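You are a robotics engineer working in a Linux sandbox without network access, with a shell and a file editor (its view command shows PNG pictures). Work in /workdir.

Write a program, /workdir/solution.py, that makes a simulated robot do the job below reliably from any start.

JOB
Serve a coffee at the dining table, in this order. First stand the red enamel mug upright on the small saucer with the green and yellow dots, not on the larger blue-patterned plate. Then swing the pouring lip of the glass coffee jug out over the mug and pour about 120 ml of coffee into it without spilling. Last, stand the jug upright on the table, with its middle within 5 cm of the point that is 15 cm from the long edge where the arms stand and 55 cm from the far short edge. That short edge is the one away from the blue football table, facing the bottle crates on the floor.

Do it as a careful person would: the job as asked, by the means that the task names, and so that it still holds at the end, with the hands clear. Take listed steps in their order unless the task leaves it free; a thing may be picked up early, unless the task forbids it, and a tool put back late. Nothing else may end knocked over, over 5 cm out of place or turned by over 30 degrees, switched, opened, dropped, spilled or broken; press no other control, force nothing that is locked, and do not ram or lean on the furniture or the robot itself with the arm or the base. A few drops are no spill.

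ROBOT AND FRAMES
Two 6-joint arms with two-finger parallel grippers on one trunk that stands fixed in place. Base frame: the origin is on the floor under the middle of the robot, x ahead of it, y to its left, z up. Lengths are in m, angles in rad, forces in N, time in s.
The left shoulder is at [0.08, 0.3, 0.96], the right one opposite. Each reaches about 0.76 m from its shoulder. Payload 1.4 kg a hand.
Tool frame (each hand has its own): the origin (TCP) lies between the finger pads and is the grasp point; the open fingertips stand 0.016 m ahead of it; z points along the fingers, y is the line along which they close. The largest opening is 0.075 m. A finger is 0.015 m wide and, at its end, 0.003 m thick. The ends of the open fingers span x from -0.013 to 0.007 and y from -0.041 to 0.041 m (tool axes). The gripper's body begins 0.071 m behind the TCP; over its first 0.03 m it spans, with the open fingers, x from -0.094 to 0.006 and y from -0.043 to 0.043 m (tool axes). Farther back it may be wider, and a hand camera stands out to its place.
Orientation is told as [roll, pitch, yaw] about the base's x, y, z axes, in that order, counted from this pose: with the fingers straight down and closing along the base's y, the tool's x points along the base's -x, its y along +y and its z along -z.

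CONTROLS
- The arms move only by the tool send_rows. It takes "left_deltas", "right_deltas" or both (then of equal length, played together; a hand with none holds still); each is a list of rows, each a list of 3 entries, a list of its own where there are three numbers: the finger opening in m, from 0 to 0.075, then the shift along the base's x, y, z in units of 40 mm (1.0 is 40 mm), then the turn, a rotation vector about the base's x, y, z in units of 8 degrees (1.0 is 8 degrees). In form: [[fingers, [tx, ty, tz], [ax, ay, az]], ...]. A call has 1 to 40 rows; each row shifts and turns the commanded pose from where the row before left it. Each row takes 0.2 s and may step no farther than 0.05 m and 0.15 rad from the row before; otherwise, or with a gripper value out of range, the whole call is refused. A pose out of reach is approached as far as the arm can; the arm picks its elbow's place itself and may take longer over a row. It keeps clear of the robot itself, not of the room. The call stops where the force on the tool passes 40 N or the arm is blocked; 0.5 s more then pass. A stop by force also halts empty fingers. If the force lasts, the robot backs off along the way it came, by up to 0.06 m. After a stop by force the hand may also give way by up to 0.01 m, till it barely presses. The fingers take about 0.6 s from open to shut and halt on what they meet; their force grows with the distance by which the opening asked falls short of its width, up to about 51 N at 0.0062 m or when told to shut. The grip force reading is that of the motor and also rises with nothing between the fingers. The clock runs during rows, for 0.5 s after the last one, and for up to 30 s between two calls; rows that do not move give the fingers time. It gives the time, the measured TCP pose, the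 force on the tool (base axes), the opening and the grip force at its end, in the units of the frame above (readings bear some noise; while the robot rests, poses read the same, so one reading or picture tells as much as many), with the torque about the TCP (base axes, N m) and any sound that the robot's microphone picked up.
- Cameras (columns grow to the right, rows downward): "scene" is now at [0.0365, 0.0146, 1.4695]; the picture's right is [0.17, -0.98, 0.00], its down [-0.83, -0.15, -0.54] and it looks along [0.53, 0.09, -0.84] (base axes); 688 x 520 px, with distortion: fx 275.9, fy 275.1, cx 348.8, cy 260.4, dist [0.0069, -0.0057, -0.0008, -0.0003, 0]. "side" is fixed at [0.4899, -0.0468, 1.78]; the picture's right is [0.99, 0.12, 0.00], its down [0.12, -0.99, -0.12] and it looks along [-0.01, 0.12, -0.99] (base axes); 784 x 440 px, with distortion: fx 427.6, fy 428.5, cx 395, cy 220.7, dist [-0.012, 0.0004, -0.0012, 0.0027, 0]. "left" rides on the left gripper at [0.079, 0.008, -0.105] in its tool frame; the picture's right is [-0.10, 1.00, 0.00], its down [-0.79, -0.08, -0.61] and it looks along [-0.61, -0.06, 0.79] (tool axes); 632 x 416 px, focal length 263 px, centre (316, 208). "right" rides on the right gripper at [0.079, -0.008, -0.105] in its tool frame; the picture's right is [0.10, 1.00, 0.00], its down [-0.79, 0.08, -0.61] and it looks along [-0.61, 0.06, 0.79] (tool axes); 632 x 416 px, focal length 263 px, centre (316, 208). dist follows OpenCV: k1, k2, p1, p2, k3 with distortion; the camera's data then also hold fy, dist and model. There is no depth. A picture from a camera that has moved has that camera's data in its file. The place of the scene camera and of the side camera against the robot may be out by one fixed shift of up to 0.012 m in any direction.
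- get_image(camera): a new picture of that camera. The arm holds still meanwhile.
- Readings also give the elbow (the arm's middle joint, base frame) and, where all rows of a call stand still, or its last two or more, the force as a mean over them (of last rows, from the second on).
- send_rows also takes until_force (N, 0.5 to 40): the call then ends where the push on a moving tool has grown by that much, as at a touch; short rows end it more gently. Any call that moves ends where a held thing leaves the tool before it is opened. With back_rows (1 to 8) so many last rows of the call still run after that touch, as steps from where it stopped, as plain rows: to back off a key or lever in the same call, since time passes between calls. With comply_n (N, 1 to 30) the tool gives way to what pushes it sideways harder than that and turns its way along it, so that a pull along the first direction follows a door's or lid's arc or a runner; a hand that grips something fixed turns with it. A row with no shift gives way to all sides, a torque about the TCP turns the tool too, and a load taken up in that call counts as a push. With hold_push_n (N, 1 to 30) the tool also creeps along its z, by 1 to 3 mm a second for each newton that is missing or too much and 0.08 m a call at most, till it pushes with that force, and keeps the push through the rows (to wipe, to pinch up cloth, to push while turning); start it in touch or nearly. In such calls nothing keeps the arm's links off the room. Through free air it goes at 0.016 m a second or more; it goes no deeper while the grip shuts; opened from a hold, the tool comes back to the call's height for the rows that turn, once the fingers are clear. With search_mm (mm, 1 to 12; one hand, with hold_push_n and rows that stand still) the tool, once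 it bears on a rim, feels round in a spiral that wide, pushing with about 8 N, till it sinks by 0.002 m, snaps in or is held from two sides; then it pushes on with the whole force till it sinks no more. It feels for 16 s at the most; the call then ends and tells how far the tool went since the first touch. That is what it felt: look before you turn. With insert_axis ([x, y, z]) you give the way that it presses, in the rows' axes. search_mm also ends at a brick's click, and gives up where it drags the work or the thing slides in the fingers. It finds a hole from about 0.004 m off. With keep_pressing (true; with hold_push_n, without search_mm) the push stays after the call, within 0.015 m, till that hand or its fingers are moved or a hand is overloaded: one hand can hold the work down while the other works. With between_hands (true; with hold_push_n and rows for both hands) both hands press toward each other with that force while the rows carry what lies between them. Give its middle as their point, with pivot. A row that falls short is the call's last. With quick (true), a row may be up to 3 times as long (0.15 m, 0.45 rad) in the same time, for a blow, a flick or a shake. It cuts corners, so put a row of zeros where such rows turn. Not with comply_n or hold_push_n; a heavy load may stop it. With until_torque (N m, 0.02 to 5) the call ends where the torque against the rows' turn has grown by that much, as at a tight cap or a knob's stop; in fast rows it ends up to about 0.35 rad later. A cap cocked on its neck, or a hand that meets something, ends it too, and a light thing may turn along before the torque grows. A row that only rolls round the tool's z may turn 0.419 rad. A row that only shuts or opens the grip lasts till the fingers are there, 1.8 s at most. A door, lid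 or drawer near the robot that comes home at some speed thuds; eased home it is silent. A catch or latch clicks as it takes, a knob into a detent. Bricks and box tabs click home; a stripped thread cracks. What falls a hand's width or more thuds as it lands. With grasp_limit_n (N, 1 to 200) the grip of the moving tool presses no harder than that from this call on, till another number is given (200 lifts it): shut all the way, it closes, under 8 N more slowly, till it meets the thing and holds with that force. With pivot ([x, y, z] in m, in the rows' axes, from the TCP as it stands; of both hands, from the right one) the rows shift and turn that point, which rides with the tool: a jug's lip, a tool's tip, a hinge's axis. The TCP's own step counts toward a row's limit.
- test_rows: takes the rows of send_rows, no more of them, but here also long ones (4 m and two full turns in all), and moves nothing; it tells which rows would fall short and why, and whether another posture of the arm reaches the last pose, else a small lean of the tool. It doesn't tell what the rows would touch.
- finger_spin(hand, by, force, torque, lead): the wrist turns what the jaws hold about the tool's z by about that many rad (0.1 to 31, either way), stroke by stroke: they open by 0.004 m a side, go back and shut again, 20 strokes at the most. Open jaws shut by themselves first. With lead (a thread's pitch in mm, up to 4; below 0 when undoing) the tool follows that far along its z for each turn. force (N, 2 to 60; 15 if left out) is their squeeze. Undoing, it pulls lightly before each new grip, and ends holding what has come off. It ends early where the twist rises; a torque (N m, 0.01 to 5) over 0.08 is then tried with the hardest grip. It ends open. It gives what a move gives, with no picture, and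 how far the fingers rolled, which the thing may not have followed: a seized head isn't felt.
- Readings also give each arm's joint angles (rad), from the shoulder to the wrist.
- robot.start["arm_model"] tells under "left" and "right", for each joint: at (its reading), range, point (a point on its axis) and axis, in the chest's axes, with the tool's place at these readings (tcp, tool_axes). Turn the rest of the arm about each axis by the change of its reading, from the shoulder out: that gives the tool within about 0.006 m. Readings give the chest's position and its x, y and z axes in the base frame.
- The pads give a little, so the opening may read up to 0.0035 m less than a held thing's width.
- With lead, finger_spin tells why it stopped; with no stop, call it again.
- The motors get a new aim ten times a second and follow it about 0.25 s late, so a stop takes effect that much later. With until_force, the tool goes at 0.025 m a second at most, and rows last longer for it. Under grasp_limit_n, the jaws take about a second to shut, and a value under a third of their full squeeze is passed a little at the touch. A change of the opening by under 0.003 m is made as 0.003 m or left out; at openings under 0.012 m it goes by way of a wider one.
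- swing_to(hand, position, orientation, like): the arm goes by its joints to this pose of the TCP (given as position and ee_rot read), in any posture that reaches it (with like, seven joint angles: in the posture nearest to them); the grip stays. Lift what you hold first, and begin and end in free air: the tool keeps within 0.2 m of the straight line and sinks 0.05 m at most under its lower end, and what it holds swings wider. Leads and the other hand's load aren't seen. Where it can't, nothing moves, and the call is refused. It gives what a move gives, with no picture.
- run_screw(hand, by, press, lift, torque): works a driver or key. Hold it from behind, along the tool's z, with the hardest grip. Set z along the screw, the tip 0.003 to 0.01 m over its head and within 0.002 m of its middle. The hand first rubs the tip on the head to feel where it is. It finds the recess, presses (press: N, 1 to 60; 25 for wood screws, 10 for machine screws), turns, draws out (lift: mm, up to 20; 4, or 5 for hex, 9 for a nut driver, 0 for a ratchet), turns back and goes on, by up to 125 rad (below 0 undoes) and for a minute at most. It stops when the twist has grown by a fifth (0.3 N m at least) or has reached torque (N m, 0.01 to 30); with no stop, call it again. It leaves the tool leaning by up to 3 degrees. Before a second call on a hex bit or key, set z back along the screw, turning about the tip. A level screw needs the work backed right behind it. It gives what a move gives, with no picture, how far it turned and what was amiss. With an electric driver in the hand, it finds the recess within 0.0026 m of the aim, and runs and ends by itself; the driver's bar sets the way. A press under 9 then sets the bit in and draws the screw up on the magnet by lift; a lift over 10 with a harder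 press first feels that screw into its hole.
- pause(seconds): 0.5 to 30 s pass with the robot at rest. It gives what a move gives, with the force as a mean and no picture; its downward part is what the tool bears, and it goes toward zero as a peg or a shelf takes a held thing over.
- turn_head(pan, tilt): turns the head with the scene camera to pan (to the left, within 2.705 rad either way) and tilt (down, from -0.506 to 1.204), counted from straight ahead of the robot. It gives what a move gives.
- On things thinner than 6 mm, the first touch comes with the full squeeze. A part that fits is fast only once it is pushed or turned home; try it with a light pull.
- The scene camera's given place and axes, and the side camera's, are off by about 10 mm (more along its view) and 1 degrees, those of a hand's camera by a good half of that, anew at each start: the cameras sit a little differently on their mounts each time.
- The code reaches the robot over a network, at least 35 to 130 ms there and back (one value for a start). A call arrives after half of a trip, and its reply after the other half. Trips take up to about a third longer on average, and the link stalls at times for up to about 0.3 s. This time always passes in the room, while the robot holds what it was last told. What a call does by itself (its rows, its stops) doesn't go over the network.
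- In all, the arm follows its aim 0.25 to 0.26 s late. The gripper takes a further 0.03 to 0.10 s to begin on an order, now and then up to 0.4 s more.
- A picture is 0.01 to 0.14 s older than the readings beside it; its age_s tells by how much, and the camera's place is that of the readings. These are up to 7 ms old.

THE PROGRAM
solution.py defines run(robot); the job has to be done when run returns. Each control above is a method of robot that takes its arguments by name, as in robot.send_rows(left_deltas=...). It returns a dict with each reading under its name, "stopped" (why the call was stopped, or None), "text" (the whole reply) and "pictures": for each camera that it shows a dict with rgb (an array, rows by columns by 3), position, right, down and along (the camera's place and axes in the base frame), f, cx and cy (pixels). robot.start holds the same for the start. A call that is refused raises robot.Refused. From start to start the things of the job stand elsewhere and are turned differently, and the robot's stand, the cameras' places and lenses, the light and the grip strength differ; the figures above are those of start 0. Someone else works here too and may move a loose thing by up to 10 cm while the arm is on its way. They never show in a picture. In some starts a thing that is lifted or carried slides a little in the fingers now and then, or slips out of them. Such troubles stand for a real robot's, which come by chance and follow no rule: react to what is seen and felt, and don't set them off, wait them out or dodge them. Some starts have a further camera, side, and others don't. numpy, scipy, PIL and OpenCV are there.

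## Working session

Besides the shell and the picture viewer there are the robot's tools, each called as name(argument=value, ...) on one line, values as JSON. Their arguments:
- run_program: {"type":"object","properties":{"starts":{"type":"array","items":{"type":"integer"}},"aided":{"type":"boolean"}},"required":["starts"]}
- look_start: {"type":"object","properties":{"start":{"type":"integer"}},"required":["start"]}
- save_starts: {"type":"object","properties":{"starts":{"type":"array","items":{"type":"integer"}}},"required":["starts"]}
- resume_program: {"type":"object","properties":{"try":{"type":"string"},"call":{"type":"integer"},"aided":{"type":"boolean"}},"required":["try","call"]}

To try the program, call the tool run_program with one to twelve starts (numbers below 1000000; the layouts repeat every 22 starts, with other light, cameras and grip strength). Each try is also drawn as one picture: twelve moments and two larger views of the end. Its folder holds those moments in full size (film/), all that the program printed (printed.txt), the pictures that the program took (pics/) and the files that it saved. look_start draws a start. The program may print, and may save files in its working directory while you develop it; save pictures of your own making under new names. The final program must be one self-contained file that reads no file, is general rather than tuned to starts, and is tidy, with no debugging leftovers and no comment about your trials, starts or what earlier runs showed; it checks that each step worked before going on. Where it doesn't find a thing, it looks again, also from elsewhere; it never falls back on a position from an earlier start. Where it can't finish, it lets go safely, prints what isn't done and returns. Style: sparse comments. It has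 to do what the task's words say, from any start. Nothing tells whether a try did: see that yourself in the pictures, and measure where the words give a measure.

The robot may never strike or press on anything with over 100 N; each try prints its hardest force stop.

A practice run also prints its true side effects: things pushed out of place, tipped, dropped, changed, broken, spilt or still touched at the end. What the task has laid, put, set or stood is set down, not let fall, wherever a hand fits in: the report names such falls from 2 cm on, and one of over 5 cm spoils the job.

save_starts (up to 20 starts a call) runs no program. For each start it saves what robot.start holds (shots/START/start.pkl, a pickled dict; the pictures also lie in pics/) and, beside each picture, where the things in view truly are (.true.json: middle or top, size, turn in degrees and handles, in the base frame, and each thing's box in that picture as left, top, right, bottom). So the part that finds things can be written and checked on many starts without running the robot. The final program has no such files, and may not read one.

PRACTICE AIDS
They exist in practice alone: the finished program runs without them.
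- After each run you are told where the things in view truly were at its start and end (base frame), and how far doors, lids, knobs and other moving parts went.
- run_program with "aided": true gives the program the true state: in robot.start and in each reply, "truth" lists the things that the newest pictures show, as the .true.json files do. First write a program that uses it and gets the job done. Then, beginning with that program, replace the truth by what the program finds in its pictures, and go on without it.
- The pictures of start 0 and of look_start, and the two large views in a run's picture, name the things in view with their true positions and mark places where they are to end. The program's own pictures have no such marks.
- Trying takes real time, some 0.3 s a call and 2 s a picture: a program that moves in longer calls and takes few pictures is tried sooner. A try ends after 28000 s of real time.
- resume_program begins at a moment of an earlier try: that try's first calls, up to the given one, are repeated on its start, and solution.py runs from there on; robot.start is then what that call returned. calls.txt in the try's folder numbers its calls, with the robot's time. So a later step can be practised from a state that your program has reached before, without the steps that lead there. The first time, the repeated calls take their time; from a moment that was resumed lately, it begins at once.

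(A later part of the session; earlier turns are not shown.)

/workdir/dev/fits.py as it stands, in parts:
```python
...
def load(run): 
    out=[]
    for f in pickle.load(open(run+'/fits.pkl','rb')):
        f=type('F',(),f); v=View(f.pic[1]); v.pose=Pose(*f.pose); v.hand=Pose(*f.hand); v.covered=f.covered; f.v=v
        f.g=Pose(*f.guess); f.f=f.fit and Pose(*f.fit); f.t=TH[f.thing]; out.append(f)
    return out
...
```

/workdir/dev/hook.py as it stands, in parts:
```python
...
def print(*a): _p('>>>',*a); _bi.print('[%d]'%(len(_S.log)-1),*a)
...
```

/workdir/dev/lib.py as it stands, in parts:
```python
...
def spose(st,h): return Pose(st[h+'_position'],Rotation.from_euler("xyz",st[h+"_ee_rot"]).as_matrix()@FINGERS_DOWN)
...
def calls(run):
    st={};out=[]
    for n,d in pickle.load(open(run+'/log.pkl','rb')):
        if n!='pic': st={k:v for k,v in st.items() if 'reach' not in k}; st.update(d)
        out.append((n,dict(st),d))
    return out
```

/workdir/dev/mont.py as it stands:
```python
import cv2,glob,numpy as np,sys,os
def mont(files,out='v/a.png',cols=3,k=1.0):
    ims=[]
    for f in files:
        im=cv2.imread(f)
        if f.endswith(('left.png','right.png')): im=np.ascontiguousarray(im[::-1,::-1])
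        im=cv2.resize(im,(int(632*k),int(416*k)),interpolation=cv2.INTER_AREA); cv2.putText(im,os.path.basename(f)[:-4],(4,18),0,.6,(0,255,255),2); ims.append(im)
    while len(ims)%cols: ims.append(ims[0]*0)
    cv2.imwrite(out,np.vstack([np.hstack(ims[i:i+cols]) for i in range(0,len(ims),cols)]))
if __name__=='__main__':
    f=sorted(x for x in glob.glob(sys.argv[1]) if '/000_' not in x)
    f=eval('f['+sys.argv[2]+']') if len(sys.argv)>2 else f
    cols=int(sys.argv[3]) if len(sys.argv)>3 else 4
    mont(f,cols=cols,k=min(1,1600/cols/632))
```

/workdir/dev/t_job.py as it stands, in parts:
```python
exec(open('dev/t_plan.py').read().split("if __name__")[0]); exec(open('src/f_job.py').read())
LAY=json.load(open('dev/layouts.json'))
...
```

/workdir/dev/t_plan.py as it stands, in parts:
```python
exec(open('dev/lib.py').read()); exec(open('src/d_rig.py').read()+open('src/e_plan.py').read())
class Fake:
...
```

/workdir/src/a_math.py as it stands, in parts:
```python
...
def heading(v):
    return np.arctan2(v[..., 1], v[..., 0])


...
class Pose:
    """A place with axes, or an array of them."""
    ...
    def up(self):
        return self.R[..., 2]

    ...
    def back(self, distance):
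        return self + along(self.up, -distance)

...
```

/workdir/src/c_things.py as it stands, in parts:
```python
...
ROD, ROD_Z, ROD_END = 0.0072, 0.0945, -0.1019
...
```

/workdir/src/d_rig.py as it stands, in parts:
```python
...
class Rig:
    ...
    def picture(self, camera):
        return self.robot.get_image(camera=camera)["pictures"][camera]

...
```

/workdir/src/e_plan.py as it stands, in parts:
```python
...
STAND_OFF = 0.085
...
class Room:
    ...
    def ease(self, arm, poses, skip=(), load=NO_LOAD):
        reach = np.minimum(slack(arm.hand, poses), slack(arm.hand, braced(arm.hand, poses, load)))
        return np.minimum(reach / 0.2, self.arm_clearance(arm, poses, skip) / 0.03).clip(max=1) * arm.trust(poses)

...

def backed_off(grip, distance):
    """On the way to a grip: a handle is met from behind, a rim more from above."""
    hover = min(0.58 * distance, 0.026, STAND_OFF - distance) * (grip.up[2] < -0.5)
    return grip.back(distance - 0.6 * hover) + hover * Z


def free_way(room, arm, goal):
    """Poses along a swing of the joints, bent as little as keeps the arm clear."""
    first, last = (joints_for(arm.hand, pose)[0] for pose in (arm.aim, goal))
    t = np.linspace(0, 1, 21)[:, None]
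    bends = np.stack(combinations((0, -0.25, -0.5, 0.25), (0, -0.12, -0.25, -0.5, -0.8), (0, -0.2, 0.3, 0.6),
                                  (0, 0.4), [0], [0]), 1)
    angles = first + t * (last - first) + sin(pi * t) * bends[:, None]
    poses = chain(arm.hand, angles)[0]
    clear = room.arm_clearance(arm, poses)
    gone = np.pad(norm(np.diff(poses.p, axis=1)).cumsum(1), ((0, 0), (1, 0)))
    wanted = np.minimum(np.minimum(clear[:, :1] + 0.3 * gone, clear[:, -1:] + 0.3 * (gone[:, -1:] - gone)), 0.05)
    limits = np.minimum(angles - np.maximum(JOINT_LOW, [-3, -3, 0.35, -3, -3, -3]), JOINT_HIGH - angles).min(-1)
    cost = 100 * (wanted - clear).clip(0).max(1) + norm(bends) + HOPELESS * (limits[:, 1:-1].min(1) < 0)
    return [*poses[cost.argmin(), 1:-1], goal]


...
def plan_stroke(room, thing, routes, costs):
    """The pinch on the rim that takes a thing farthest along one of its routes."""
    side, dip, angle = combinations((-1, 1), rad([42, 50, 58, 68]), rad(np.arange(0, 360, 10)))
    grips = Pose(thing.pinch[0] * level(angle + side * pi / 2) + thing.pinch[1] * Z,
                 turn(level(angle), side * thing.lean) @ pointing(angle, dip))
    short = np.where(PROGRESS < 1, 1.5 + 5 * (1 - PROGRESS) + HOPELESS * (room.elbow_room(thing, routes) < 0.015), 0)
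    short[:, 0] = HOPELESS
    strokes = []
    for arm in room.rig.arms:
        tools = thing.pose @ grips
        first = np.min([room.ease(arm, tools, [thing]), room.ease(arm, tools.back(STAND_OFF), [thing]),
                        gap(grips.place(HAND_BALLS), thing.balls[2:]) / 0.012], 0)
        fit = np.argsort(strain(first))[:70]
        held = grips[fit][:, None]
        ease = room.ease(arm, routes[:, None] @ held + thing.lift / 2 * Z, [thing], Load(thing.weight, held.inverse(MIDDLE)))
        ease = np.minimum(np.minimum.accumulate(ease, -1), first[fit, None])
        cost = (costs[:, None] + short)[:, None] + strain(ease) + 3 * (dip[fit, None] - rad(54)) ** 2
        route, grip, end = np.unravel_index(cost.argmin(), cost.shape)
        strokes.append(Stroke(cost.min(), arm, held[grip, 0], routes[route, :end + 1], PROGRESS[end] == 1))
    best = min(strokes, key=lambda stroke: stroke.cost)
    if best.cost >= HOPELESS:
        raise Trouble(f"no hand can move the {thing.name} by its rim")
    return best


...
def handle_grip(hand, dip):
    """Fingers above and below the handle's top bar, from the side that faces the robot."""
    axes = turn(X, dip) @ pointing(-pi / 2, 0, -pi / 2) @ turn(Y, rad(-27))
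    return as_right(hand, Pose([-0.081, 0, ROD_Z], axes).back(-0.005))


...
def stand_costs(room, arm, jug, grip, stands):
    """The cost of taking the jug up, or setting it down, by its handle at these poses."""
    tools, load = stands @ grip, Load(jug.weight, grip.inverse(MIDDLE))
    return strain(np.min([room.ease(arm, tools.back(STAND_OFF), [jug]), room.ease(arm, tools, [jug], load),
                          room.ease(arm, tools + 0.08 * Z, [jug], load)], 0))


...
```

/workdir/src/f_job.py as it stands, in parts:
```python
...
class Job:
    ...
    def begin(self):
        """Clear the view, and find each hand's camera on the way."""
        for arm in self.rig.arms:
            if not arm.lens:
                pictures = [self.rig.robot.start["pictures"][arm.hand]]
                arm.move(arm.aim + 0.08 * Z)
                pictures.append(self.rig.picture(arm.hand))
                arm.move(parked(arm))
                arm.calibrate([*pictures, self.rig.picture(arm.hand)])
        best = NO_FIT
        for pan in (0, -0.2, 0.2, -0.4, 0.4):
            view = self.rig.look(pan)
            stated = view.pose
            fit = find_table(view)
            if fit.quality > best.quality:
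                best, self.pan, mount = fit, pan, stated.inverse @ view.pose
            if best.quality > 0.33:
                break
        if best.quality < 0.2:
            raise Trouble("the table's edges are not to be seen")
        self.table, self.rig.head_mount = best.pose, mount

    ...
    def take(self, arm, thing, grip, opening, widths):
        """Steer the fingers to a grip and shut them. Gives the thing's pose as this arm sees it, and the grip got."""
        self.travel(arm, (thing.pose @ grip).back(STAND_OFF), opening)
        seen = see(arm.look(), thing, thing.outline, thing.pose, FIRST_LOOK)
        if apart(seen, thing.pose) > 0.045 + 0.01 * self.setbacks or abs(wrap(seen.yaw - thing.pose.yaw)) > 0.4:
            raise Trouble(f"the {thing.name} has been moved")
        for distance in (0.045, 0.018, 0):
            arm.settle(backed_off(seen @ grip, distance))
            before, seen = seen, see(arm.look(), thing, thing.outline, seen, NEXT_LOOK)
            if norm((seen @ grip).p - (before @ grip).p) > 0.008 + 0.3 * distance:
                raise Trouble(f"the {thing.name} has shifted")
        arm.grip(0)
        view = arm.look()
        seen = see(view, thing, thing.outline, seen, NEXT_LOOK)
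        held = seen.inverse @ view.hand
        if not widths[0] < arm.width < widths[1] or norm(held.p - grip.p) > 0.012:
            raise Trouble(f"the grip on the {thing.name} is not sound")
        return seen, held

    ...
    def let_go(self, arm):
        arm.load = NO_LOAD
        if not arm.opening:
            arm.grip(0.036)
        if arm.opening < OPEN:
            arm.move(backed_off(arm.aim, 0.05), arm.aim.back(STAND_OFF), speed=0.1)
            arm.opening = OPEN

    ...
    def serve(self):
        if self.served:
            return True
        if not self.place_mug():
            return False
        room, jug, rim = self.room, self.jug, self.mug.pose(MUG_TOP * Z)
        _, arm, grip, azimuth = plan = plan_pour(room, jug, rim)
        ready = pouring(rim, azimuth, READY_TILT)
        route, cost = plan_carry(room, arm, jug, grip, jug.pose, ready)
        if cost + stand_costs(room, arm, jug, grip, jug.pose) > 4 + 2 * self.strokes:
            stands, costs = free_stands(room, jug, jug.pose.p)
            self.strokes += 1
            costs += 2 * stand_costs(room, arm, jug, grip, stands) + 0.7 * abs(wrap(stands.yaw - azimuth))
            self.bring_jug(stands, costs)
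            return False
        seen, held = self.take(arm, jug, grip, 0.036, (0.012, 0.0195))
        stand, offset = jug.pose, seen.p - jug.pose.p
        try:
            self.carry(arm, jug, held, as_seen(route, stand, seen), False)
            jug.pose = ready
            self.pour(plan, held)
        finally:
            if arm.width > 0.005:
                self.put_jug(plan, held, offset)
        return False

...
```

View /workdir/runs/026_start12/film.png

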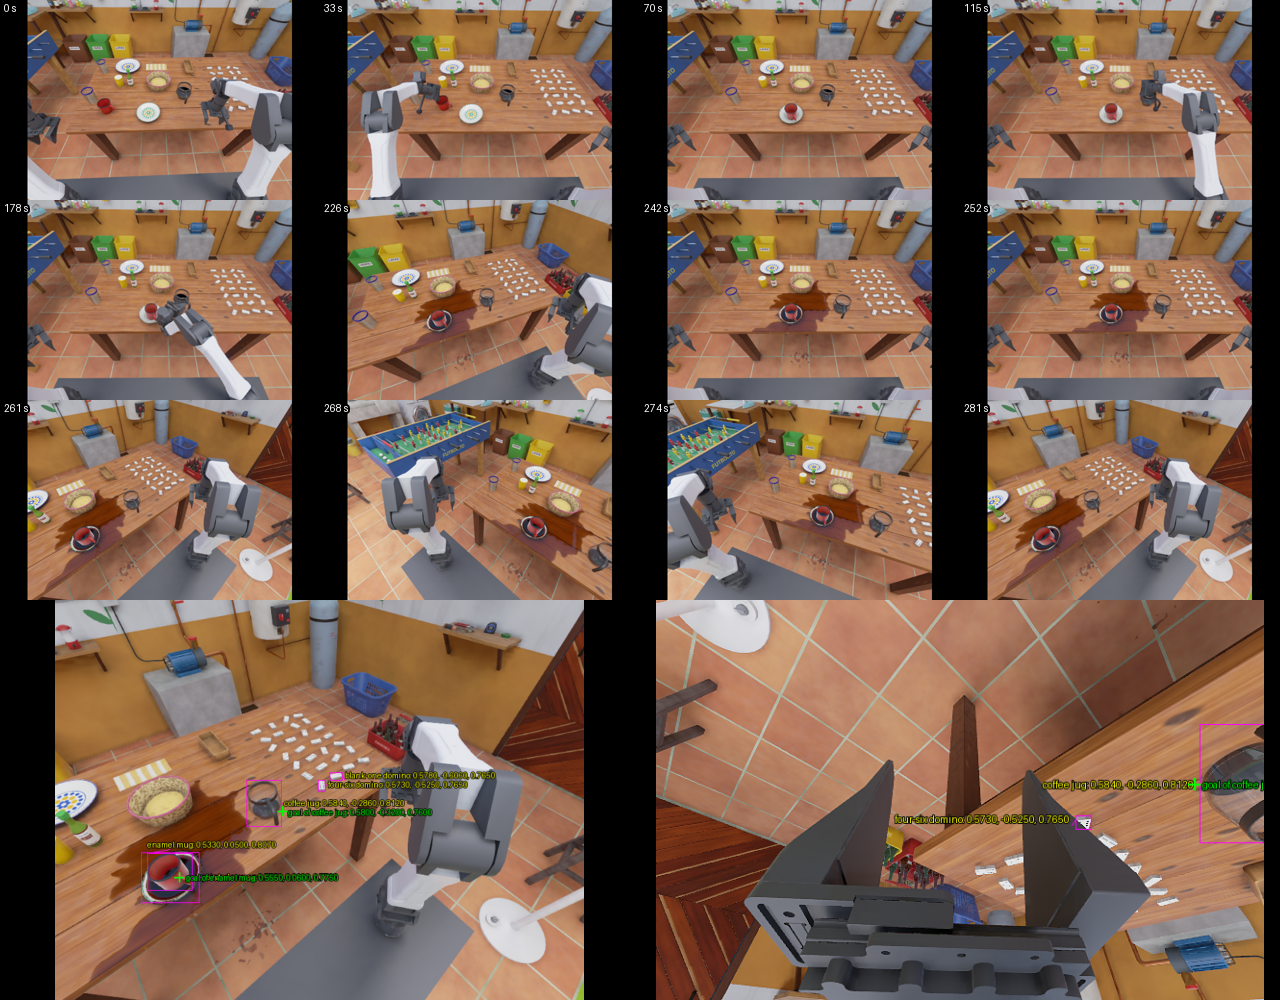

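```bash
cd /workdir && cat > dev/show.py <<'E'
import sys,pickle,glob; sys.path.insert(0,'dev')
from mont import mont
def files(run):
    L=[e for e in pickle.load(open(run+'/log.pkl','rb')) if e[0]!='note']
    fs=sorted(x for x in glob.glob(run+'/pics/*.png') if '/000_' not in x)
    return dict(zip([i for i,e in enumerate(L) if e[0]=='pic'],fs))
out=[]
for a in sys.argv[1:]:
    if a.startswith('runs'): m=files(a)
    else: out.append(m[int(a)])
cols=2 if len(out) in(2,4) else 3 if len(out)<10 else 4
mont(out,cols=cols,k=min(1.1,1600/cols/632))
E
python3 dev/show.py runs/026_start12 117 119 122 123 124 runs/026_start2 74; sed -n '/^\[105 /,/^\[124 /p' runs/026_start12/trace.txt | cut -c1-150; cat > /tmp/t3.py <<'E'
exec(open('dev/lib.py').read())
C=calls('runs/026_start12')
for i in range(116,128):
    n,st,d=C[i]
    tj=[t for t in d.get('truth') or [] if t['name']=='coffee jug']
    p=spose(st,'right')
    print(i,n,p.p,np.degrees([heading(p.up),np.arcsin(-p.up[2])]).round(1),st['right_contact_force'],st['right_width'],st['right_gripper_force'],[(t['centre'],t['yaw'],t['tilt']) for t in tj])
E
python3 /tmp/t3.py
```

```text
[105 168s] survey mug(0.550 0.067 0.768 y-153 t0) saucer(0.542 0.069 0.760 y0 t0) jug(0.660 -0.144 0.760 y24 t0) goal [ 0.58  -0.304] onset 57.6
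[105 168s] plan right cost 1.4 az 60 dip 0
[107 175s]   see jug q0.62 [ 11 -14 -11] y-2 t4.2
[111 180s]   see jug q0.63 [1 1 2] y2 t3.3
[115 184s]   see jug q0.57 [ 0 -2  0] y0 t3.7
[117 185s]   see jug q0.53 [ 0  0 -1] y0 t4.1
[119 187s]   see jug q0.49 [-1  1  2] y0 t2.2
[119 187s] took jug right w 0.0163 off [3 1 1] [-0. -0. -0.]
[120 193s] carried right w 0.0204 err [ 3 -4 19] [ 6. -4. -2.] gap 36 F [0.2, -0.3, -6.0]
[122 197s] in hand q0.20 w 0.0204 [0 0 0] [0. 0. 0.]
[123 197s]   see mug q0.56 [ 21 -18  11] y0 t5.6
[123 197s]   ml 10.5
[123 197s]   see FAIL jug q0.15
[124 197s] in hand q0.19 w 0.0204 [0 0 0] [0. 0. 0.]
116 send_rows [ 0.6043 -0.1906  0.8508] [-39.3   0.1] [-3.3, -1.8, 2.9] 0.0358 0.1 [([0.64, -0.165, 0.812], -66.0, 0)]
117 pic [ 0.6043 -0.1906  0.8508] [-39.3   0.1] [-3.3, -1.8, 2.9] 0.0358 0.1 [([0.64, -0.165, 0.812], -66.0, 0)]
118 send_rows [ 0.6058 -0.1902  0.851 ] [-38.8  -0.3] [-2.6, -1.5, 0.7] 0.0163 53.1 [([0.64, -0.165, 0.814], -65.0, 1)]
119 pic [ 0.6058 -0.1902  0.851 ] [-38.8  -0.3] [-2.6, -1.5, 0.7] 0.0163 53.1 [([0.64, -0.165, 0.814], -65.0, 1)]
120 send_rows [ 0.5055 -0.0552  1.027 ] [-5.4  7.2] [0.2, -0.3, -6.0] 0.0204 53.1 [([0.489, -0.072, 0.956], -37.0, 86)]
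121 send_rows [ 0.5055 -0.0546  1.0276] [-5.3  7.2] [0.5, 0.0, -7.1] 0.0204 52.4 [([0.489, -0.072, 0.957], -37.0, 86)]
122 pic [ 0.5055 -0.0546  1.0276] [-5.3  7.2] [0.5, 0.0, -7.1] 0.0204 52.4 [([0.489, -0.072, 0.957], -37.0, 86)]
123 pic [ 0.5055 -0.0546  1.0276] [-5.3  7.2] [0.5, 0.0, -7.1] 0.0204 52.4 [([0.489, -0.072, 0.957], -37.0, 86)]
124 pic [ 0.5055 -0.0546  1.0276] [-5.3  7.2] [0.5, 0.0, -7.1] 0.0204 52.4 [([0.489, -0.072, 0.957], -37.0, 86)]
125 send_rows [ 0.5044 -0.0563  1.0465] [-5.3  5.8] [0.4, 0.3, -1.8] 0.0204 52.8 [([0.489, -0.069, 0.975], -37.0, 83)]
126 send_rows [ 0.5043 -0.0564  1.0461] [-5.3  5.8] [0.8, -0.7, -1.3] 0.0202 53.1 [([0.489, -0.069, 0.975], -37.0, 83)]
127 send_rows [ 0.6355 -0.2949  0.9207] [-42.9  -7.7] [-3.1, 0.6, 13.8] 0.0199 52.5 [([0.649, -0.29, 0.853], -74.0, 56)]Traceback (most recent call last):
  File "/workdir/dev/show.py", line 10, in <module>
    else: out.append(m[int(a)])
                     ~^^^^^^^^
KeyError: 74
```

View /workdir/v/a.png

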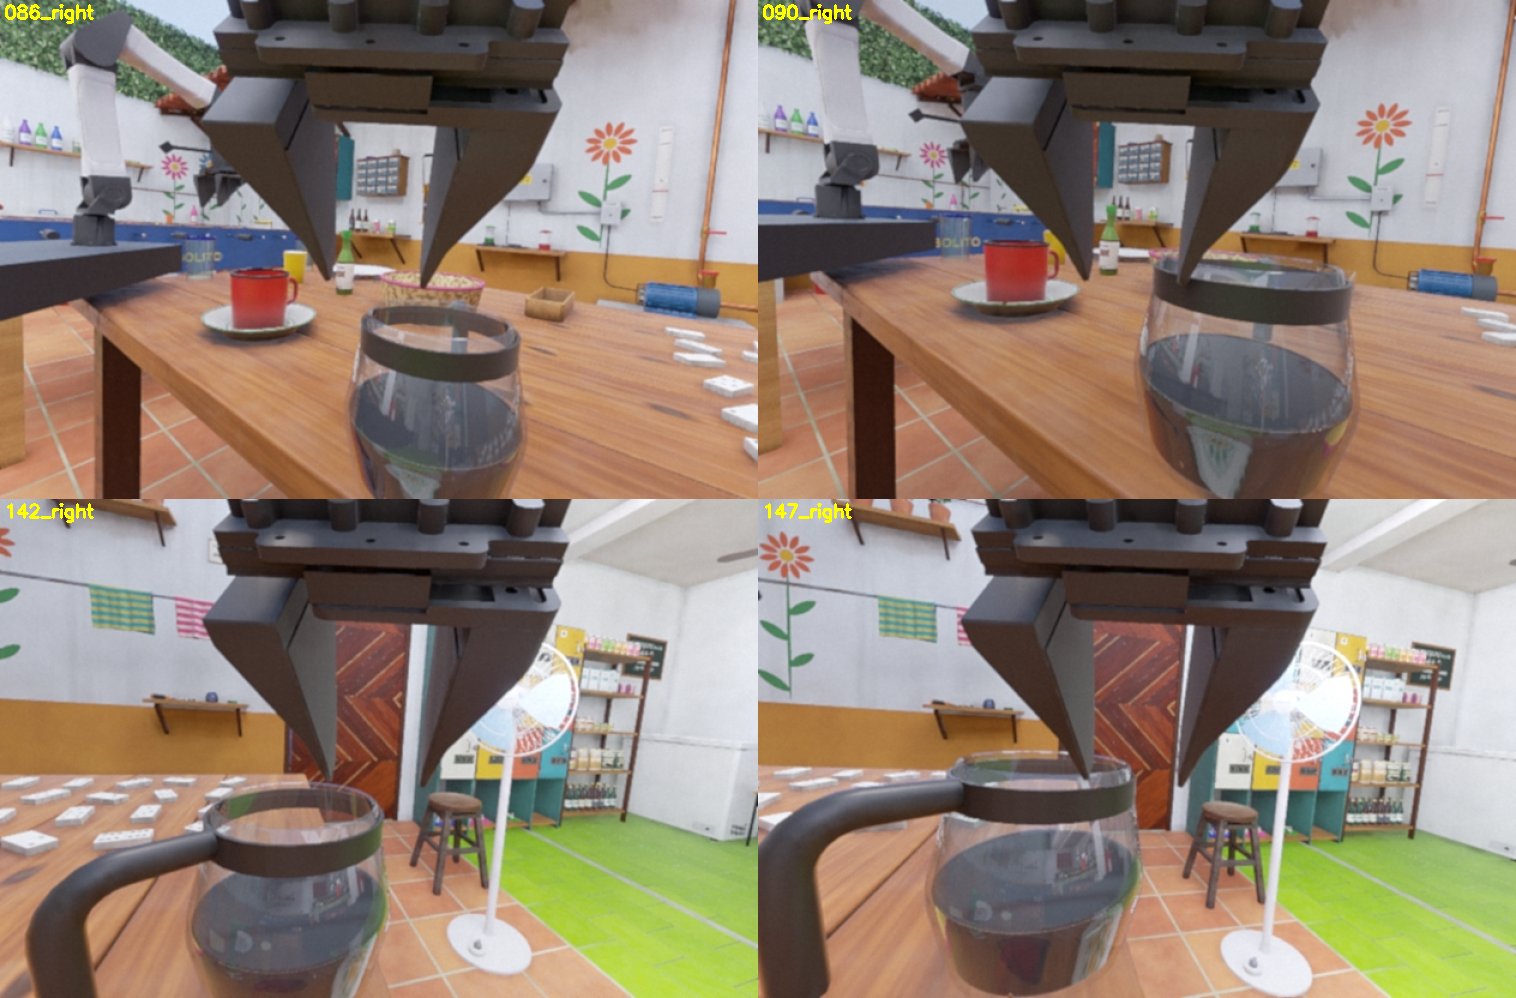

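```bash
cd /workdir && grep -h "took jug" runs/02[356]_*/trace.txt runs/023*/printed.txt 2>/dev/null | grep "w 0.01[2-9]"; grep -n "took jug" runs/026_start2/trace.txt runs/026_start3/trace.txt; python3 dev/show.py runs/026_start12 117 119 122 123 runs/026_start2 $(grep "took jug" runs/026_start2/trace.txt | tail -1 | sed -E 's/\[([0-9]+) .*/\1/') runs/026_start3 $(grep "took jug" runs/026_start3/trace.txt | tail -1 | sed -E 's/\[([0-9]+) .*/\1/')
```

```text
[51 77s] took jug right w 0.0159 off [-1 -1 -1] [-0. -3. -1.]
[75 118s] took jug right w 0.0164 off [ 7 -3  1] [3. 2. 0.]
[69 111s] took jug left w 0.0156 off [5 1 1] [-0.  1.  0.]
[110 186s] took jug right w 0.0159 off [2 0 1] [-1. -1. -2.]
[75 127s] took jug right w 0.0158 off [3 1 1] [-0. -0. -1.]
[119 187s] took jug right w 0.0163 off [3 1 1] [-0. -0. -0.]
[69 110s] took jug right w 0.0165 off [-1  1  0] [-0. -3. -1.]
[69 114s] took jug right w 0.0155 off [6 0 1] [-0.  1. -0.]
[71 115s] took jug left w 0.0159 off [ 0 -3  1] [ 1. -2. -0.]
[88 148s] took jug right w 0.0157 off [ 4 -1  1] [1. 0. 1.]
[72 109s] took jug right w 0.0161 off [-2  0  0] [-1. -3. -1.]
[73 112s] took jug right w 0.016 off [3 0 1] [-1. -0. -1.]
[96 149s] took jug left w 0.0157 off [-3 -3 -1] [ 1. -4.  1.]
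[58 80s] took jug right w 0.016 off [ 2 -1  0] [ 0. -1. -1.]
runs/026_start2/trace.txt:25:[49 77s] took jug right w 0.0076 off [ 3 -4  0] [1. 0. 1.]
runs/026_start2/trace.txt:34:[69 110s] took jug right w 0.0165 off [-1  1  0] [-0. -3. -1.]
runs/026_start3/trace.txt:25:[51 81s] took jug right w 0.0059 off [ 3  4 -1] [ 1.  1. -0.]
runs/026_start3/trace.txt:34:[69 114s] took jug right w 0.0155 off [6 0 1] [-0.  1. -0.]
```

View /workdir/v/a.png

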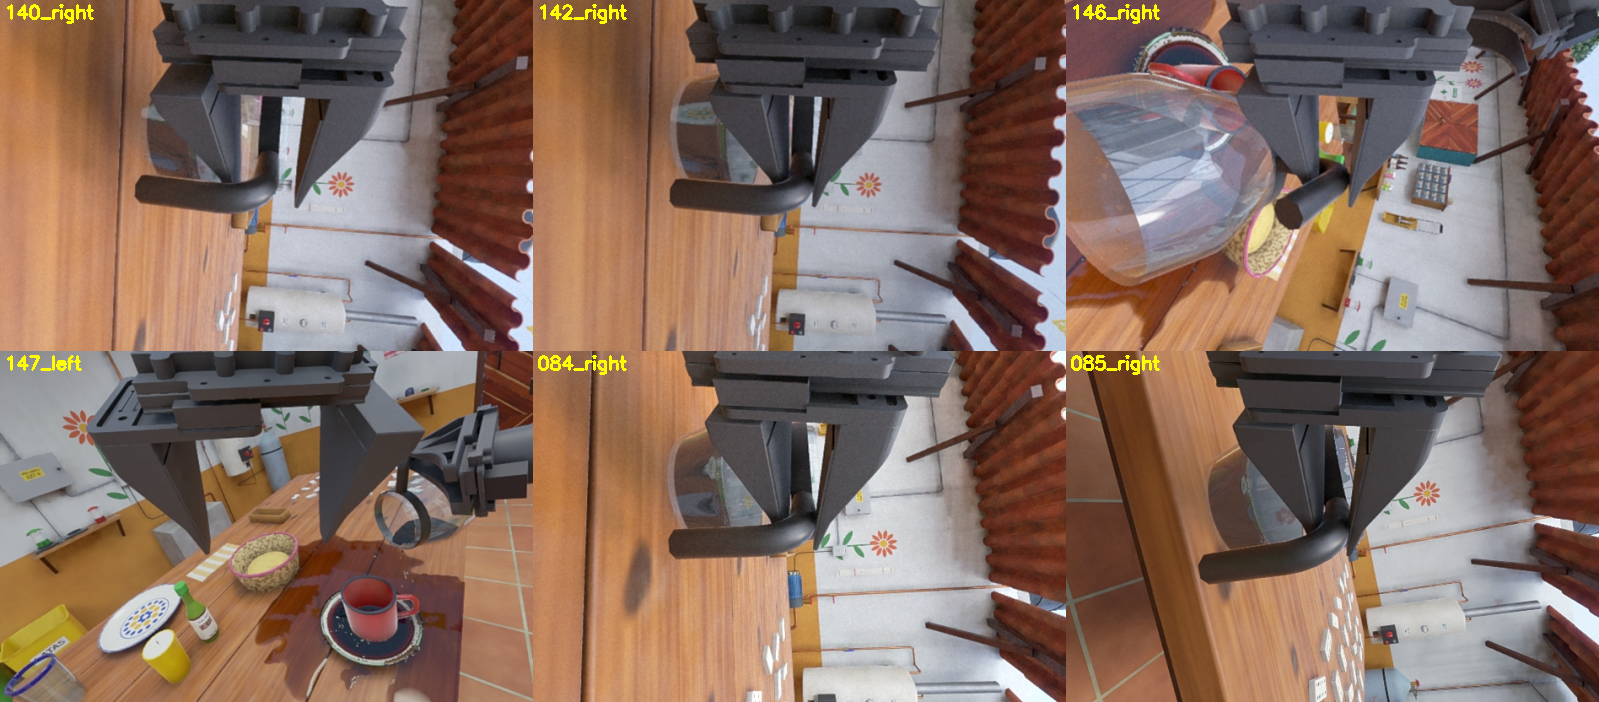

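```bash
cd /workdir && sed -n '115,124p' runs/026_start12/calls.txt | cut -c1-200; ls runs/026_start12/film; python3 - <<'E'
import pickle,numpy as np
L=pickle.load(open('runs/026_start12/log.pkl','rb'))
R=L[120][1]['args']['right_deltas']; print(len(R)); print(L[120][1]['text'][:1500])
open('solution.py','w').write('''
import numpy as np
R=%r
def show(i,r):
    t=[t for t in r.get('truth') or [] if t['name']=='coffee jug']
    print(i,r['time'],r['right_position'],np.degrees(r['right_ee_rot']).round(),r['right_width'],r['right_gripper_force'],r['stopped'],[(x['centre'],x['yaw'],x['tilt']) for x in t])
def run(robot):
    show(0,robot.start)
    for a,b in zip([0,8,12,16,20,23,26],[8,12,16,20,23,26,40]):
        if R[a:b]: show(b,robot.send_rows(right_deltas=R[a:b]))
'''%R)
E
```

```text
115 183.8 s get_image
116 185.3 s send_rows
117 185.3 s get_image
118 187.3 s send_rows
119 187.3 s get_image
120 193.3 s send_rows
121 197.4 s send_rows
122 197.5 s get_image
123 197.8 s get_image
124 198.5 s get_image
00_0s.png
01_33s.png
02_70s.png
03_115s.png
04_178s.png
05_226s.png
06_242s.png
07_252s.png
08_261s.png
09_268s.png
10_274s.png
11_281s.png
25
time: 193.3
left_position: [0.2111, 0.4695, 0.97]
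left_ee_rot: [-0.002, -0.103, 0.847]
left_contact_force: [0.3, 0.5, 0.3]
left_ft_torque: [0.0, 0.01, -0.03]
left_width: 0.0746
left_gripper_force: 0.1
left_joint angles: [-0.843, -0.098, 0.0, 1.946, 1.192, 1.569, 0.003]
left_elbow: [0.0561, 0.296, 1.2231]
right_position: [0.5055, -0.0552, 1.027]
right_ee_rot: [-1.438, 0.316, 1.518]
right_contact_force: [0.2, -0.3, -6.0]
right_ft_torque: [0.17, -0.13, -0.08]
right_width: 0.0204
right_gripper_force: 53.1
right_joint angles: [0.819, 0.459, 0.0, 1.974, -0.658, 2.473, -1.728]
right_elbow: [0.1539, -0.1999, 1.1972]
right joints allow a turn about the tool's z of: [3.84, -0.175]
chest position: [-0.0, 0.0001, 0.9599]
chest axes: [[1.0, 0.0, -0.0001], [0.0, 1.0, 0.0], [0.0001, 0.0, 1.0]]
head pan, tilt: [-0.002, 0.85]
```

resume_program(try="runs/026_start12", call=119, aided=true)

```text
start 12: the program ran to its end; ended at 196 s after 6 calls; force stops 0; side effects: coffee maker jug tipped; spilled 255 ml or g; coffee maker jug is still touched; something was spilt; picture: runs/027_start12/film.png
truly, at the start (base frame, m): enamel mug middle [0.588, 0.334, 0.799], turned -110.0 degrees; painted saucer middle [0.555, 0.06, 0.772], turned -23.0 degrees; coffee jug middle [0.689, -0.202, 0.812], turned -91.0 degrees; dining table top [0.85, -0.15, 0.76], turned 0.0 degrees; four-six domino middle [0.573, -0.525, 0.765], turned 146.0 degrees; six-six domino middle [0.652, -0.514, 0.765], turned -169.0 degrees; blue-rimmed glass middle [0.675, 0.47, 0.818], turned 10.0 degrees; blank-one domino middle [0.578, -0.606, 0.765], turned -111.0 degrees; one-three domino middle [0.66, -0.598, 0.765], turned 95.0 degrees; one-two domino middle [0.586, -0.686, 0.765], turned 72.0 degrees
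truly, at the end (base frame, m): enamel mug middle [0.533, 0.05, 0.807], turned -153.0 degrees; painted saucer middle [0.555, 0.06, 0.772], turned -23.0 degrees; coffee jug middle [0.486, -0.076, 0.963], turned -39.0 degrees; dining table top [0.85, -0.15, 0.76], turned 0.0 degrees; palm basket middle [0.85, -0.016, 0.796], turned 0.0 degrees; tostada middle [0.85, -0.016, 0.783], turned -180.0 degrees; tostada middle [0.85, -0.016, 0.771], turned -144.0 degrees
0 187.3 [0.6056, -0.1903, 0.8511] [-90.   2.  51.] 0.0163 53.5 None [([0.64, -0.165, 0.814], -65.0, 1)]
8 189.6 [0.6073, -0.1899, 0.8877] [-91.   1.  51.] 0.0161 53.6 None [([0.641, -0.165, 0.848], -66.0, 1)]
12 191.0 [0.5751, -0.1686, 0.9344] [-92.  -3.  59.] 0.0204 53.2 None [([0.572, -0.165, 0.86], -67.0, 68)]
16 192.4 [0.5391, -0.1319, 0.9731] [-91.  -0.  71.] 0.0202 52.9 None [([0.533, -0.13, 0.899], -56.0, 70)]
20 193.7 [0.5157, -0.086, 1.0105] [-87.  10.  81.] 0.0192 53.2 None [([0.499, -0.097, 0.938], -44.0, 84)]
23 195.0 [0.5061, -0.059, 1.0288] [-84.  17.  86.] 0.0192 52.5 None [([0.486, -0.079, 0.958], -40.0, 92)]
26 195.9 [0.5059, -0.0549, 1.0333] [-83.  18.  87.] 0.0192 52.7 None [([0.486, -0.076, 0.963], -39.0, 93)]
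```

```bash
cd /workdir && sed -i 's/zip(\[0,8,12,16,20,23,26\],\[8,12,16,20,23,26,40\])/zip([0,8,9,10,11],[8,9,10,11,12])/; s/if R\[a:b\]: show(b,robot.send_rows(right_deltas=R\[a:b\]))/show(b,robot.send_rows(right_deltas=R[a:b])); robot.get_image(camera="right"); print("  ",np.round(R[b-1][1],2),np.round(R[b-1][2],2))/' solution.py; tail -4 solution.py
```

```text
def run(robot):
    show(0,robot.start)
    for a,b in zip([0,8,9,10,11],[8,9,10,11,12]):
        show(b,robot.send_rows(right_deltas=R[a:b])); robot.get_image(camera="right"); print("  ",np.round(R[b-1][1],2),np.round(R[b-1][2],2))
```

resume_program(try="runs/026_start12", call=119, aided=true)

```text
start 12: the program ran to its end; ended at 193 s after 10 calls; force stops 0; side effects: spilled 13 ml or g; coffee maker jug is still touched; something was spilt; picture: runs/028_start12/film.png
truly, at the start (base frame, m): enamel mug middle [0.588, 0.334, 0.799], turned -110.0 degrees; painted saucer middle [0.555, 0.06, 0.772], turned -23.0 degrees; coffee jug middle [0.689, -0.202, 0.812], turned -91.0 degrees; dining table top [0.85, -0.15, 0.76], turned 0.0 degrees; four-six domino middle [0.573, -0.525, 0.765], turned 146.0 degrees; six-six domino middle [0.652, -0.514, 0.765], turned -169.0 degrees; blue-rimmed glass middle [0.675, 0.47, 0.818], turned 10.0 degrees; blank-one domino middle [0.578, -0.606, 0.765], turned -111.0 degrees; one-three domino middle [0.66, -0.598, 0.765], turned 95.0 degrees; one-two domino middle [0.586, -0.686, 0.765], turned 72.0 degrees
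truly, at the end (base frame, m): enamel mug middle [0.533, 0.05, 0.807], turned -153.0 degrees; painted saucer middle [0.555, 0.06, 0.772], turned -23.0 degrees; coffee jug middle [0.594, -0.146, 0.867], turned -63.0 degrees; dining table top [0.85, -0.15, 0.76], turned 0.0 degrees; palm basket middle [0.85, -0.016, 0.796], turned 0.0 degrees; tostada middle [0.85, -0.016, 0.783], turned -180.0 degrees; tostada middle [0.85, -0.016, 0.771], turned -144.0 degrees; four-six domino middle [0.573, -0.525, 0.765], turned 146.0 degrees; six-six domino middle [0.652, -0.514, 0.765], turned -169.0 degrees; blank-two domino middle [0.735, -0.518, 0.765], turned 143.0 degrees
0 187.3 [0.6057, -0.1904, 0.8511] [-90.   2.  51.] 0.0163 52.7 None [([0.64, -0.165, 0.814], -65.0, 1)]
8 189.6 [0.6071, -0.1898, 0.8879] [-90.   1.  51.] 0.0161 52.8 None [([0.641, -0.165, 0.848], -66.0, 1)]
   [-0.02  0.    0.4 ] [ 0.05 -0.07  0.02]
9 190.5 [0.607, -0.1901, 0.9027] [-91.   1.  51.] 0.0156 53.2 None [([0.64, -0.165, 0.864], -65.0, 2)]
   [-0.02  0.    0.4 ] [ 0.05 -0.07  0.02]
10 191.3 [0.598, -0.1834, 0.9126] [-91.   0.  54.] 0.031 8.1 None [([0.606, -0.17, 0.85], -67.0, 40)]
   [-0.28  0.18  0.18] [-0.03 -0.03  0.36]
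11 192.2 [0.5852, -0.1767, 0.9179] [-91.  -0.  56.] 0.0226 52.8 None [([0.606, -0.156, 0.859], -66.0, 30)]
   [-0.29  0.19  0.18] [-0.04 -0.02  0.37]
12 193.0 [0.5747, -0.1688, 0.9259] [-91.   0.  59.] 0.0226 52.9 None [([0.594, -0.146, 0.867], -63.0, 30)]
   [-0.28  0.2   0.19] [-0.05 -0.    0.37]
```

```bash
cd /workdir && python3 - <<'E'
s=open('solution.py').read(); s=s[:s.index('def run')]
s+='''def run(robot):
    show(0,robot.send_rows(right_deltas=R[:9]))
    show(1,robot.send_rows(right_deltas=R[9:10]))
    for i in range(6):
        r=robot.get_image(camera="right")
        print(r.get('time'),r['pictures']['right'].get('age_s'),r.get('right_width'),[(x['centre'],x['yaw'],x['tilt']) for x in r['truth'] if x['name']=='coffee jug'])
    show(2,robot.pause(seconds=0.5))
'''
open('solution.py','w').write(s)
E
grep -h "in hand\|carried" runs/026_*/trace.txt | awk '{$1="";$2="";print}' | grep "in hand" | cut -c1-70 | paste - - ; sed -n '/^\[60 /,/^\[80 /p' runs/026_start10/trace.txt | cut -c1-150;  sed -n '/^\[56 /,/^\[74 /p' runs/026_start6/trace.txt | cut -c1-150
```

```text
  in hand q0.47 w 0.0159 [ 2 -1 0] [0. 0. 0.]	  in hand q0.32 w 0.0153 [0 0 0] [0. 0. 0.]
  in hand q0.47 w 0.0158 [-3 1 0] [-0. -2. 0.]	  in hand q0.38 w 0.0155 [ 3 -1 0] [0. 0. 1.]
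  in hand q0.20 w 0.0204 [0 0 0] [0. 0. 0.]	  in hand q0.19 w 0.0204 [0 0 0] [0. 0. 0.]
  in hand q0.51 w 0.0165 [1 0 0] [ 0. -0. -0.]	  in hand q0.41 w 0.0162 [2 0 0] [ 0. -0. 0.]
  in hand q0.46 w 0.0155 [1 0 0] [0. 0. 0.]	  in hand q0.38 w 0.0155 [0 0 0] [-0. -1. 1.]
  in hand q0.50 w 0.0159 [-1 -1 0] [ 0. -1. 0.]	  in hand q0.37 w 0.0159 [3 1 0] [-0. 1. 0.]
  in hand q0.50 w 0.0157 [-1 0 0] [-0. -1. -1.]	  in hand q0.38 w 0.0157 [ 1 -1 0] [-0. -0. -2.]
  in hand q0.48 w 0.0156 [2 0 0] [-1. 0. 3.]	  in hand q0.40 w 0.0156 [ 5 -3 0] [-1. 1. 0.]
  in hand q0.48 w 0.0159 [0 0 0] [ 0. -0. 1.]	  in hand q0.38 w 0.0159 [ 1 -1 0] [ 0. 0. -0.]
  in hand q0.50 w 0.0157 [1 0 0] [-0. -0. 0.]	  in hand q0.36 w 0.0157 [5 3 0] [1. 0. 1.]
[60 97s]   see jug q0.54 [ 20 -12   6] y-3 t1.3
[63 101s]   see jug q0.36 [ -2 -10   1] y0 t1.3
[67 104s]   see jug q0.36 [ 8 11  4] y-1 t1.9
[67 104s] >>> the jug has shifted
[70 113s] survey mug(0.543 0.084 0.768 y-15 t0) saucer(0.534 0.094 0.760 y-15 t0) jug(0.626 -0.202 0.760 y123 t0) goal [ 0.628 -0.297] onset 57.9
[70 113s] plan right cost 2.4 az 60 dip 0
[72 121s]   see jug q0.49 [11 27  9] y2 t1.2
[76 127s]   see FAIL jug q0.24
[76 127s] >>> the jug is not where it was expected
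[79 135s] survey mug(0.543 0.084 0.768 y-15 t0) saucer(0.534 0.094 0.760 y-15 t0) jug(0.630 -0.202 0.760 y129 t0) goal [ 0.628 -0.297] onset 57.9
[79 135s] plan right cost 2.4 az 60 dip 0
[79 135s] shift jug right cost 3.2 dip 41 head 50 -> (0.718 -0.323 0.760 y90 t0) True
[81 141s]   see jug q0.75 [  4 -11 -11] y2 t2.0
[84 145s]   see jug q0.68 [ 0 -2  2] y0 t2.1
[88 148s]   see jug q0.58 [1 1 0] y0 t1.8
[92 152s]   see jug q0.53 [1 0 0] y0 t2.1
[94 154s]   see jug q0.36 [-5 -4  0] y-1 t2.5
[94 154s] took jug right w 0.009 off [-3 -6  2] [-1.  0. -0.]
[95 161s] carried right w 0.0084 err [-6  4  1] [0. 1. 0.] gap 7 F [-15.4, 0.9, 2.1]
[99 169s] survey mug(0.543 0.084 0.768 y-15 t0) saucer(0.534 0.094 0.760 y-15 t0) jug(0.710 -0.317 0.760 y81 t0) goal [ 0.628 -0.297] onset 57.9
[99 169s] plan right cost 2.5 az 60 dip 0
[101 176s]   see jug q0.54 [ 17 -13 -19] y3 t2.2
[104 180s]   see jug q0.55 [ 1 -1  3] y0 t2.0
[106 182s]   see jug q0.52 [0 1 1] y0 t2.6
[108 184s]   see jug q0.45 [-1  0  0] y1 t3.0
[110 186s]   see jug q0.44 [-2  0  3] y1 t3.2
[110 186s] took jug right w 0.0159 off [2 0 1] [-1. -1. -2.]
[111 194s] carried right w 0.0159 err [-2 -1 14] [ 1. -1.  0.] gap 43 F [-3.4, -4.8, -5.3]
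[113 198s] in hand q0.47 w 0.0159 [ 2 -1  0] [0. 0. 0.]
[114 198s]   see mug q0.72 [  0 -12   0] y1 t1.8
[114 198s]   ml 0.0
[114 198s]   lip q0.76 [ 16  -6 137] tilt 23.8 guess 24.6 true [ 12  -3 137] tilt 24
[116 202s]   see mug q0.73 [ 0 -1 -1] y0 t1.6
[116 202s]   ml 0.0
[116 202s]   lip q0.65 [-3 -7 59] tilt 47.4 guess 46.3 true [-3 -4 60] tilt 46
[116 202s] dose 70 had 0.0 onset 57.9 rest 47.4 felt 47.1 seen 47.4 true 46 w 0.0159 gap 37
[118 206s]   see mug q0.66 [1 1 0] y0 t1.8
[118 206s]   ml 50.8
[118 206s]   lip q0.63 [-4  1 54] tilt 47.7 guess 48.2 true [-4  2 54] tilt 47
[120 207s]   see mug q0.69 [-1  0  0] y0 t1.3
[120 207s]   ml 56.4
[120 207s]   lip q0.66 [ -8 -12  47] tilt 52.4 guess 52.8 true [-7 -9 48] tilt 52
[122 208s]   see mug q0.70 [0 0 0] y0 t1.3
[122 208s]   ml 56.8
[122 208s]   lip q0.67 [-2 -6 64] tilt 51.4 guess 51.5 true [-2 -3 65] tilt 51
[122 208s] dose 63.0 had 56.8 onset 63.8 rest 51.8 felt 52.1 seen 51.4 true 51 w 0.0156 gap 44
[124 213s]   see mug q0.69 [0 0 0] y0 t1.3
[124 213s]   ml 101.6
[124 213s]   lip q0.63 [-4 -2 70] tilt 51.0 guess 51.1 true [-5  1 73] tilt 49
[126 214s]   see mug q0.70 [0 0 0] y0 t1.3
[126 214s]   ml 103.7
[126 214s]   lip q0.65 [-4 -7 63] tilt 54.3 guess 55.2 true [-4 -4 66] tilt 53
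[128 216s]   see mug q0.69 [ 0 -1 -1] y0 t1.3
[128 216s]   ml 104.1
[128 216s]   lip q0.65 [-3 -5 60] tilt 53.6 guess 54.2 true [-3 -3 62] tilt 53
[130 217s]   see mug q0.70 [0 1 1] y0 t1.2
[130 217s]   ml 104.3
[130 217s]   lip q0.67 [-3 -5 55] tilt 53.9 guess 53.5 true [-2 -2 57] tilt 53
[130 217s] dose 16.0 had 104.3 onset 69.0 rest 57.0 felt 55.8 seen 53.9 true 53 w 0.0156 gap 27
[132 220s]   see mug q0.68 [ 1  0 -1] y0 t1.8
[132 220s]   ml 116.1
[133 220s] in hand q0.32 w 0.0153 [0 0 0] [0. 0. 0.]
[136 236s] carried right w 0.0153 err [-1  2  3] [-0.  1. -0.] gap 3 F [-6.4, -1.0, 3.9]
[140 247s] survey mug(0.543 0.084 0.768 y-15 t0) saucer(0.534 0.094 0.760 y-15 t0) jug(0.705 -0.295 0.760 y23 t0) goal [ 0.628 -0.297] onset 70.3
[140 247s] shift jug right cost 0.6 dip 41 head 14 -> (0.641 -0.292 0.760 y23 t0) True
[142 253s]   see jug q0.75 [  2 -12 -12] y0 t2.8
[146 258s]   see jug q0.71 [ 1 -3  4] y-1 t2.8
[150 261s]   see jug q0.59 [ 2  3 -1] y1 t2.5
[154 265s]   see jug q0.51 [ 5 -1  3] y0 t2.4
[156 267s]   see jug q0.40 [-3  5  0] y-2 t1.9
[156 267s] took jug right w 0.0078 off [ 1 -7 -1] [1. 2. 2.]
[157 272s] carried right w 0.0075 err [-5 -1  2] [ 0.  1. -0.] gap 5 F [-3.4, 0.1, 0.7]
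[161 280s] survey mug(0.543 0.084 0.768 y-15 t0) saucer(0.534 0.094 0.760 y-15 t0) jug(0.631 -0.286 0.760 y15 t0) goal [ 0.628 -0.297] onset 70.3
[161 280s] >>> END cpu 28 ml [0, 57, 104] 116
```

resume_program(try="runs/026_start12", call=119, aided=true)

```text
start 12: the program ran to its end; ended at 192 s after 9 calls; force stops 0; side effects: spilled 12 ml or g; coffee maker jug is still touched; something was spilt; picture: runs/029_start12/film.png
truly, at the start (base frame, m): enamel mug middle [0.588, 0.334, 0.799], turned -110.0 degrees; painted saucer middle [0.555, 0.06, 0.772], turned -23.0 degrees; coffee jug middle [0.689, -0.202, 0.812], turned -91.0 degrees; dining table top [0.85, -0.15, 0.76], turned 0.0 degrees; four-six domino middle [0.573, -0.525, 0.765], turned 146.0 degrees; six-six domino middle [0.652, -0.514, 0.765], turned -169.0 degrees; blue-rimmed glass middle [0.675, 0.47, 0.818], turned 10.0 degrees; blank-one domino middle [0.578, -0.606, 0.765], turned -111.0 degrees; one-three domino middle [0.66, -0.598, 0.765], turned 95.0 degrees; one-two domino middle [0.586, -0.686, 0.765], turned 72.0 degrees
truly, at the end (base frame, m): enamel mug middle [0.533, 0.05, 0.807], turned -153.0 degrees; painted saucer middle [0.555, 0.06, 0.772], turned -23.0 degrees; coffee jug middle [0.618, -0.169, 0.852], turned -70.0 degrees; dining table top [0.85, -0.15, 0.76], turned 0.0 degrees; palm basket middle [0.85, -0.016, 0.796], turned 0.0 degrees; tostada middle [0.85, -0.016, 0.783], turned -180.0 degrees; tostada middle [0.85, -0.016, 0.771], turned -144.0 degrees; six-six domino middle [0.652, -0.514, 0.765], turned -169.0 degrees; four-six domino middle [0.573, -0.525, 0.765], turned 146.0 degrees; blank-two domino middle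 [0.735, -0.518, 0.765], turned 143.0 degrees; three-three domino middle [0.814, -0.517, 0.765], turned 149.0 degrees; one-three domino middle [0.66, -0.598, 0.765], turned 95.0 degrees; blank-one domino middle [0.578, -0.606, 0.765], turned -111.0 degrees
0 189.7 [0.6078, -0.1886, 0.9038] [-91.   1.  51.] 0.0161 52.8 None [([0.643, -0.164, 0.865], -65.0, 0)]
1 190.5 [0.5979, -0.1837, 0.915] [-92.  -1.  54.] 0.0322 2.5 None [([0.608, -0.172, 0.851], -68.0, 42)]
None 0.019 None [([0.614, -0.171, 0.851], -70.0, 37)]
None 0.046 None [([0.619, -0.169, 0.852], -70.0, 33)]
None 0.049 None [([0.618, -0.169, 0.852], -70.0, 33)]
None 0.029 None [([0.618, -0.169, 0.852], -70.0, 33)]
None 0.022 None [([0.619, -0.169, 0.852], -70.0, 33)]
None 0.025 None [([0.619, -0.169, 0.852], -69.0, 33)]
2 192.0 [0.5966, -0.1846, 0.9139] [-91.  -1.  54.] 0.023 52.4 None [([0.618, -0.169, 0.852], -70.0, 33)]
```

```bash
cd /workdir && cat > dev/sub.py <<'E'
def sub(p,*pairs):
    p='/workdir/'+p; s=open(p).read()
    for a,b in pairs:
        assert s.count(a)==1,(p,a,s.count(a)); s=s.replace(a,b)
    open(p,'w').write(s)
def cut(p,a,b,new):
    p='/workdir/'+p; s=open(p).read(); i=s.index(a); j=s.index(b,i+1) if b else len(s)
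    open(p,'w').write(s[:i]+new+s[j:])
E
python3 - <<'E'
import sys; sys.path.insert(0,'/workdir/dev')
from sub import *
cut('src/e_plan.py','def backed_off','def free_way','''def backed_off(grip, distance=STAND_OFF):
    """On the way to a grip, along the middle line of the wedge-shaped fingers."""
    return grip @ Pose([-min(0.36 * distance, 0.018), 0, -distance])


''')
sub('src/e_plan.py',("room.ease(arm, tools.back(STAND_OFF), [thing])","room.ease(arm, backed_off(tools), [thing])"),
("room.ease(arm, tools.back(STAND_OFF), [jug])","room.ease(arm, backed_off(tools), [jug])"),
("Pose([-0.081, 0, ROD_Z], axes).back(-0.005))","Pose([-0.0845, 0, ROD_Z], axes).back(-0.024))"))
sub('src/f_job.py',("(thing.pose @ grip).back(STAND_OFF)","backed_off(thing.pose @ grip)"),
("arm.aim.back(STAND_OFF), speed","backed_off(arm.aim), speed"),
("pictures = [self.rig.robot.start[\"pictures\"][arm.hand]]","pictures = [self.rig.picture(arm.hand)]"),
("self.take(arm, jug, grip, 0.036,","self.take(arm, jug, grip, 0.03,"))
E
./mk dev/hook.py
```

```text
(no output)
```

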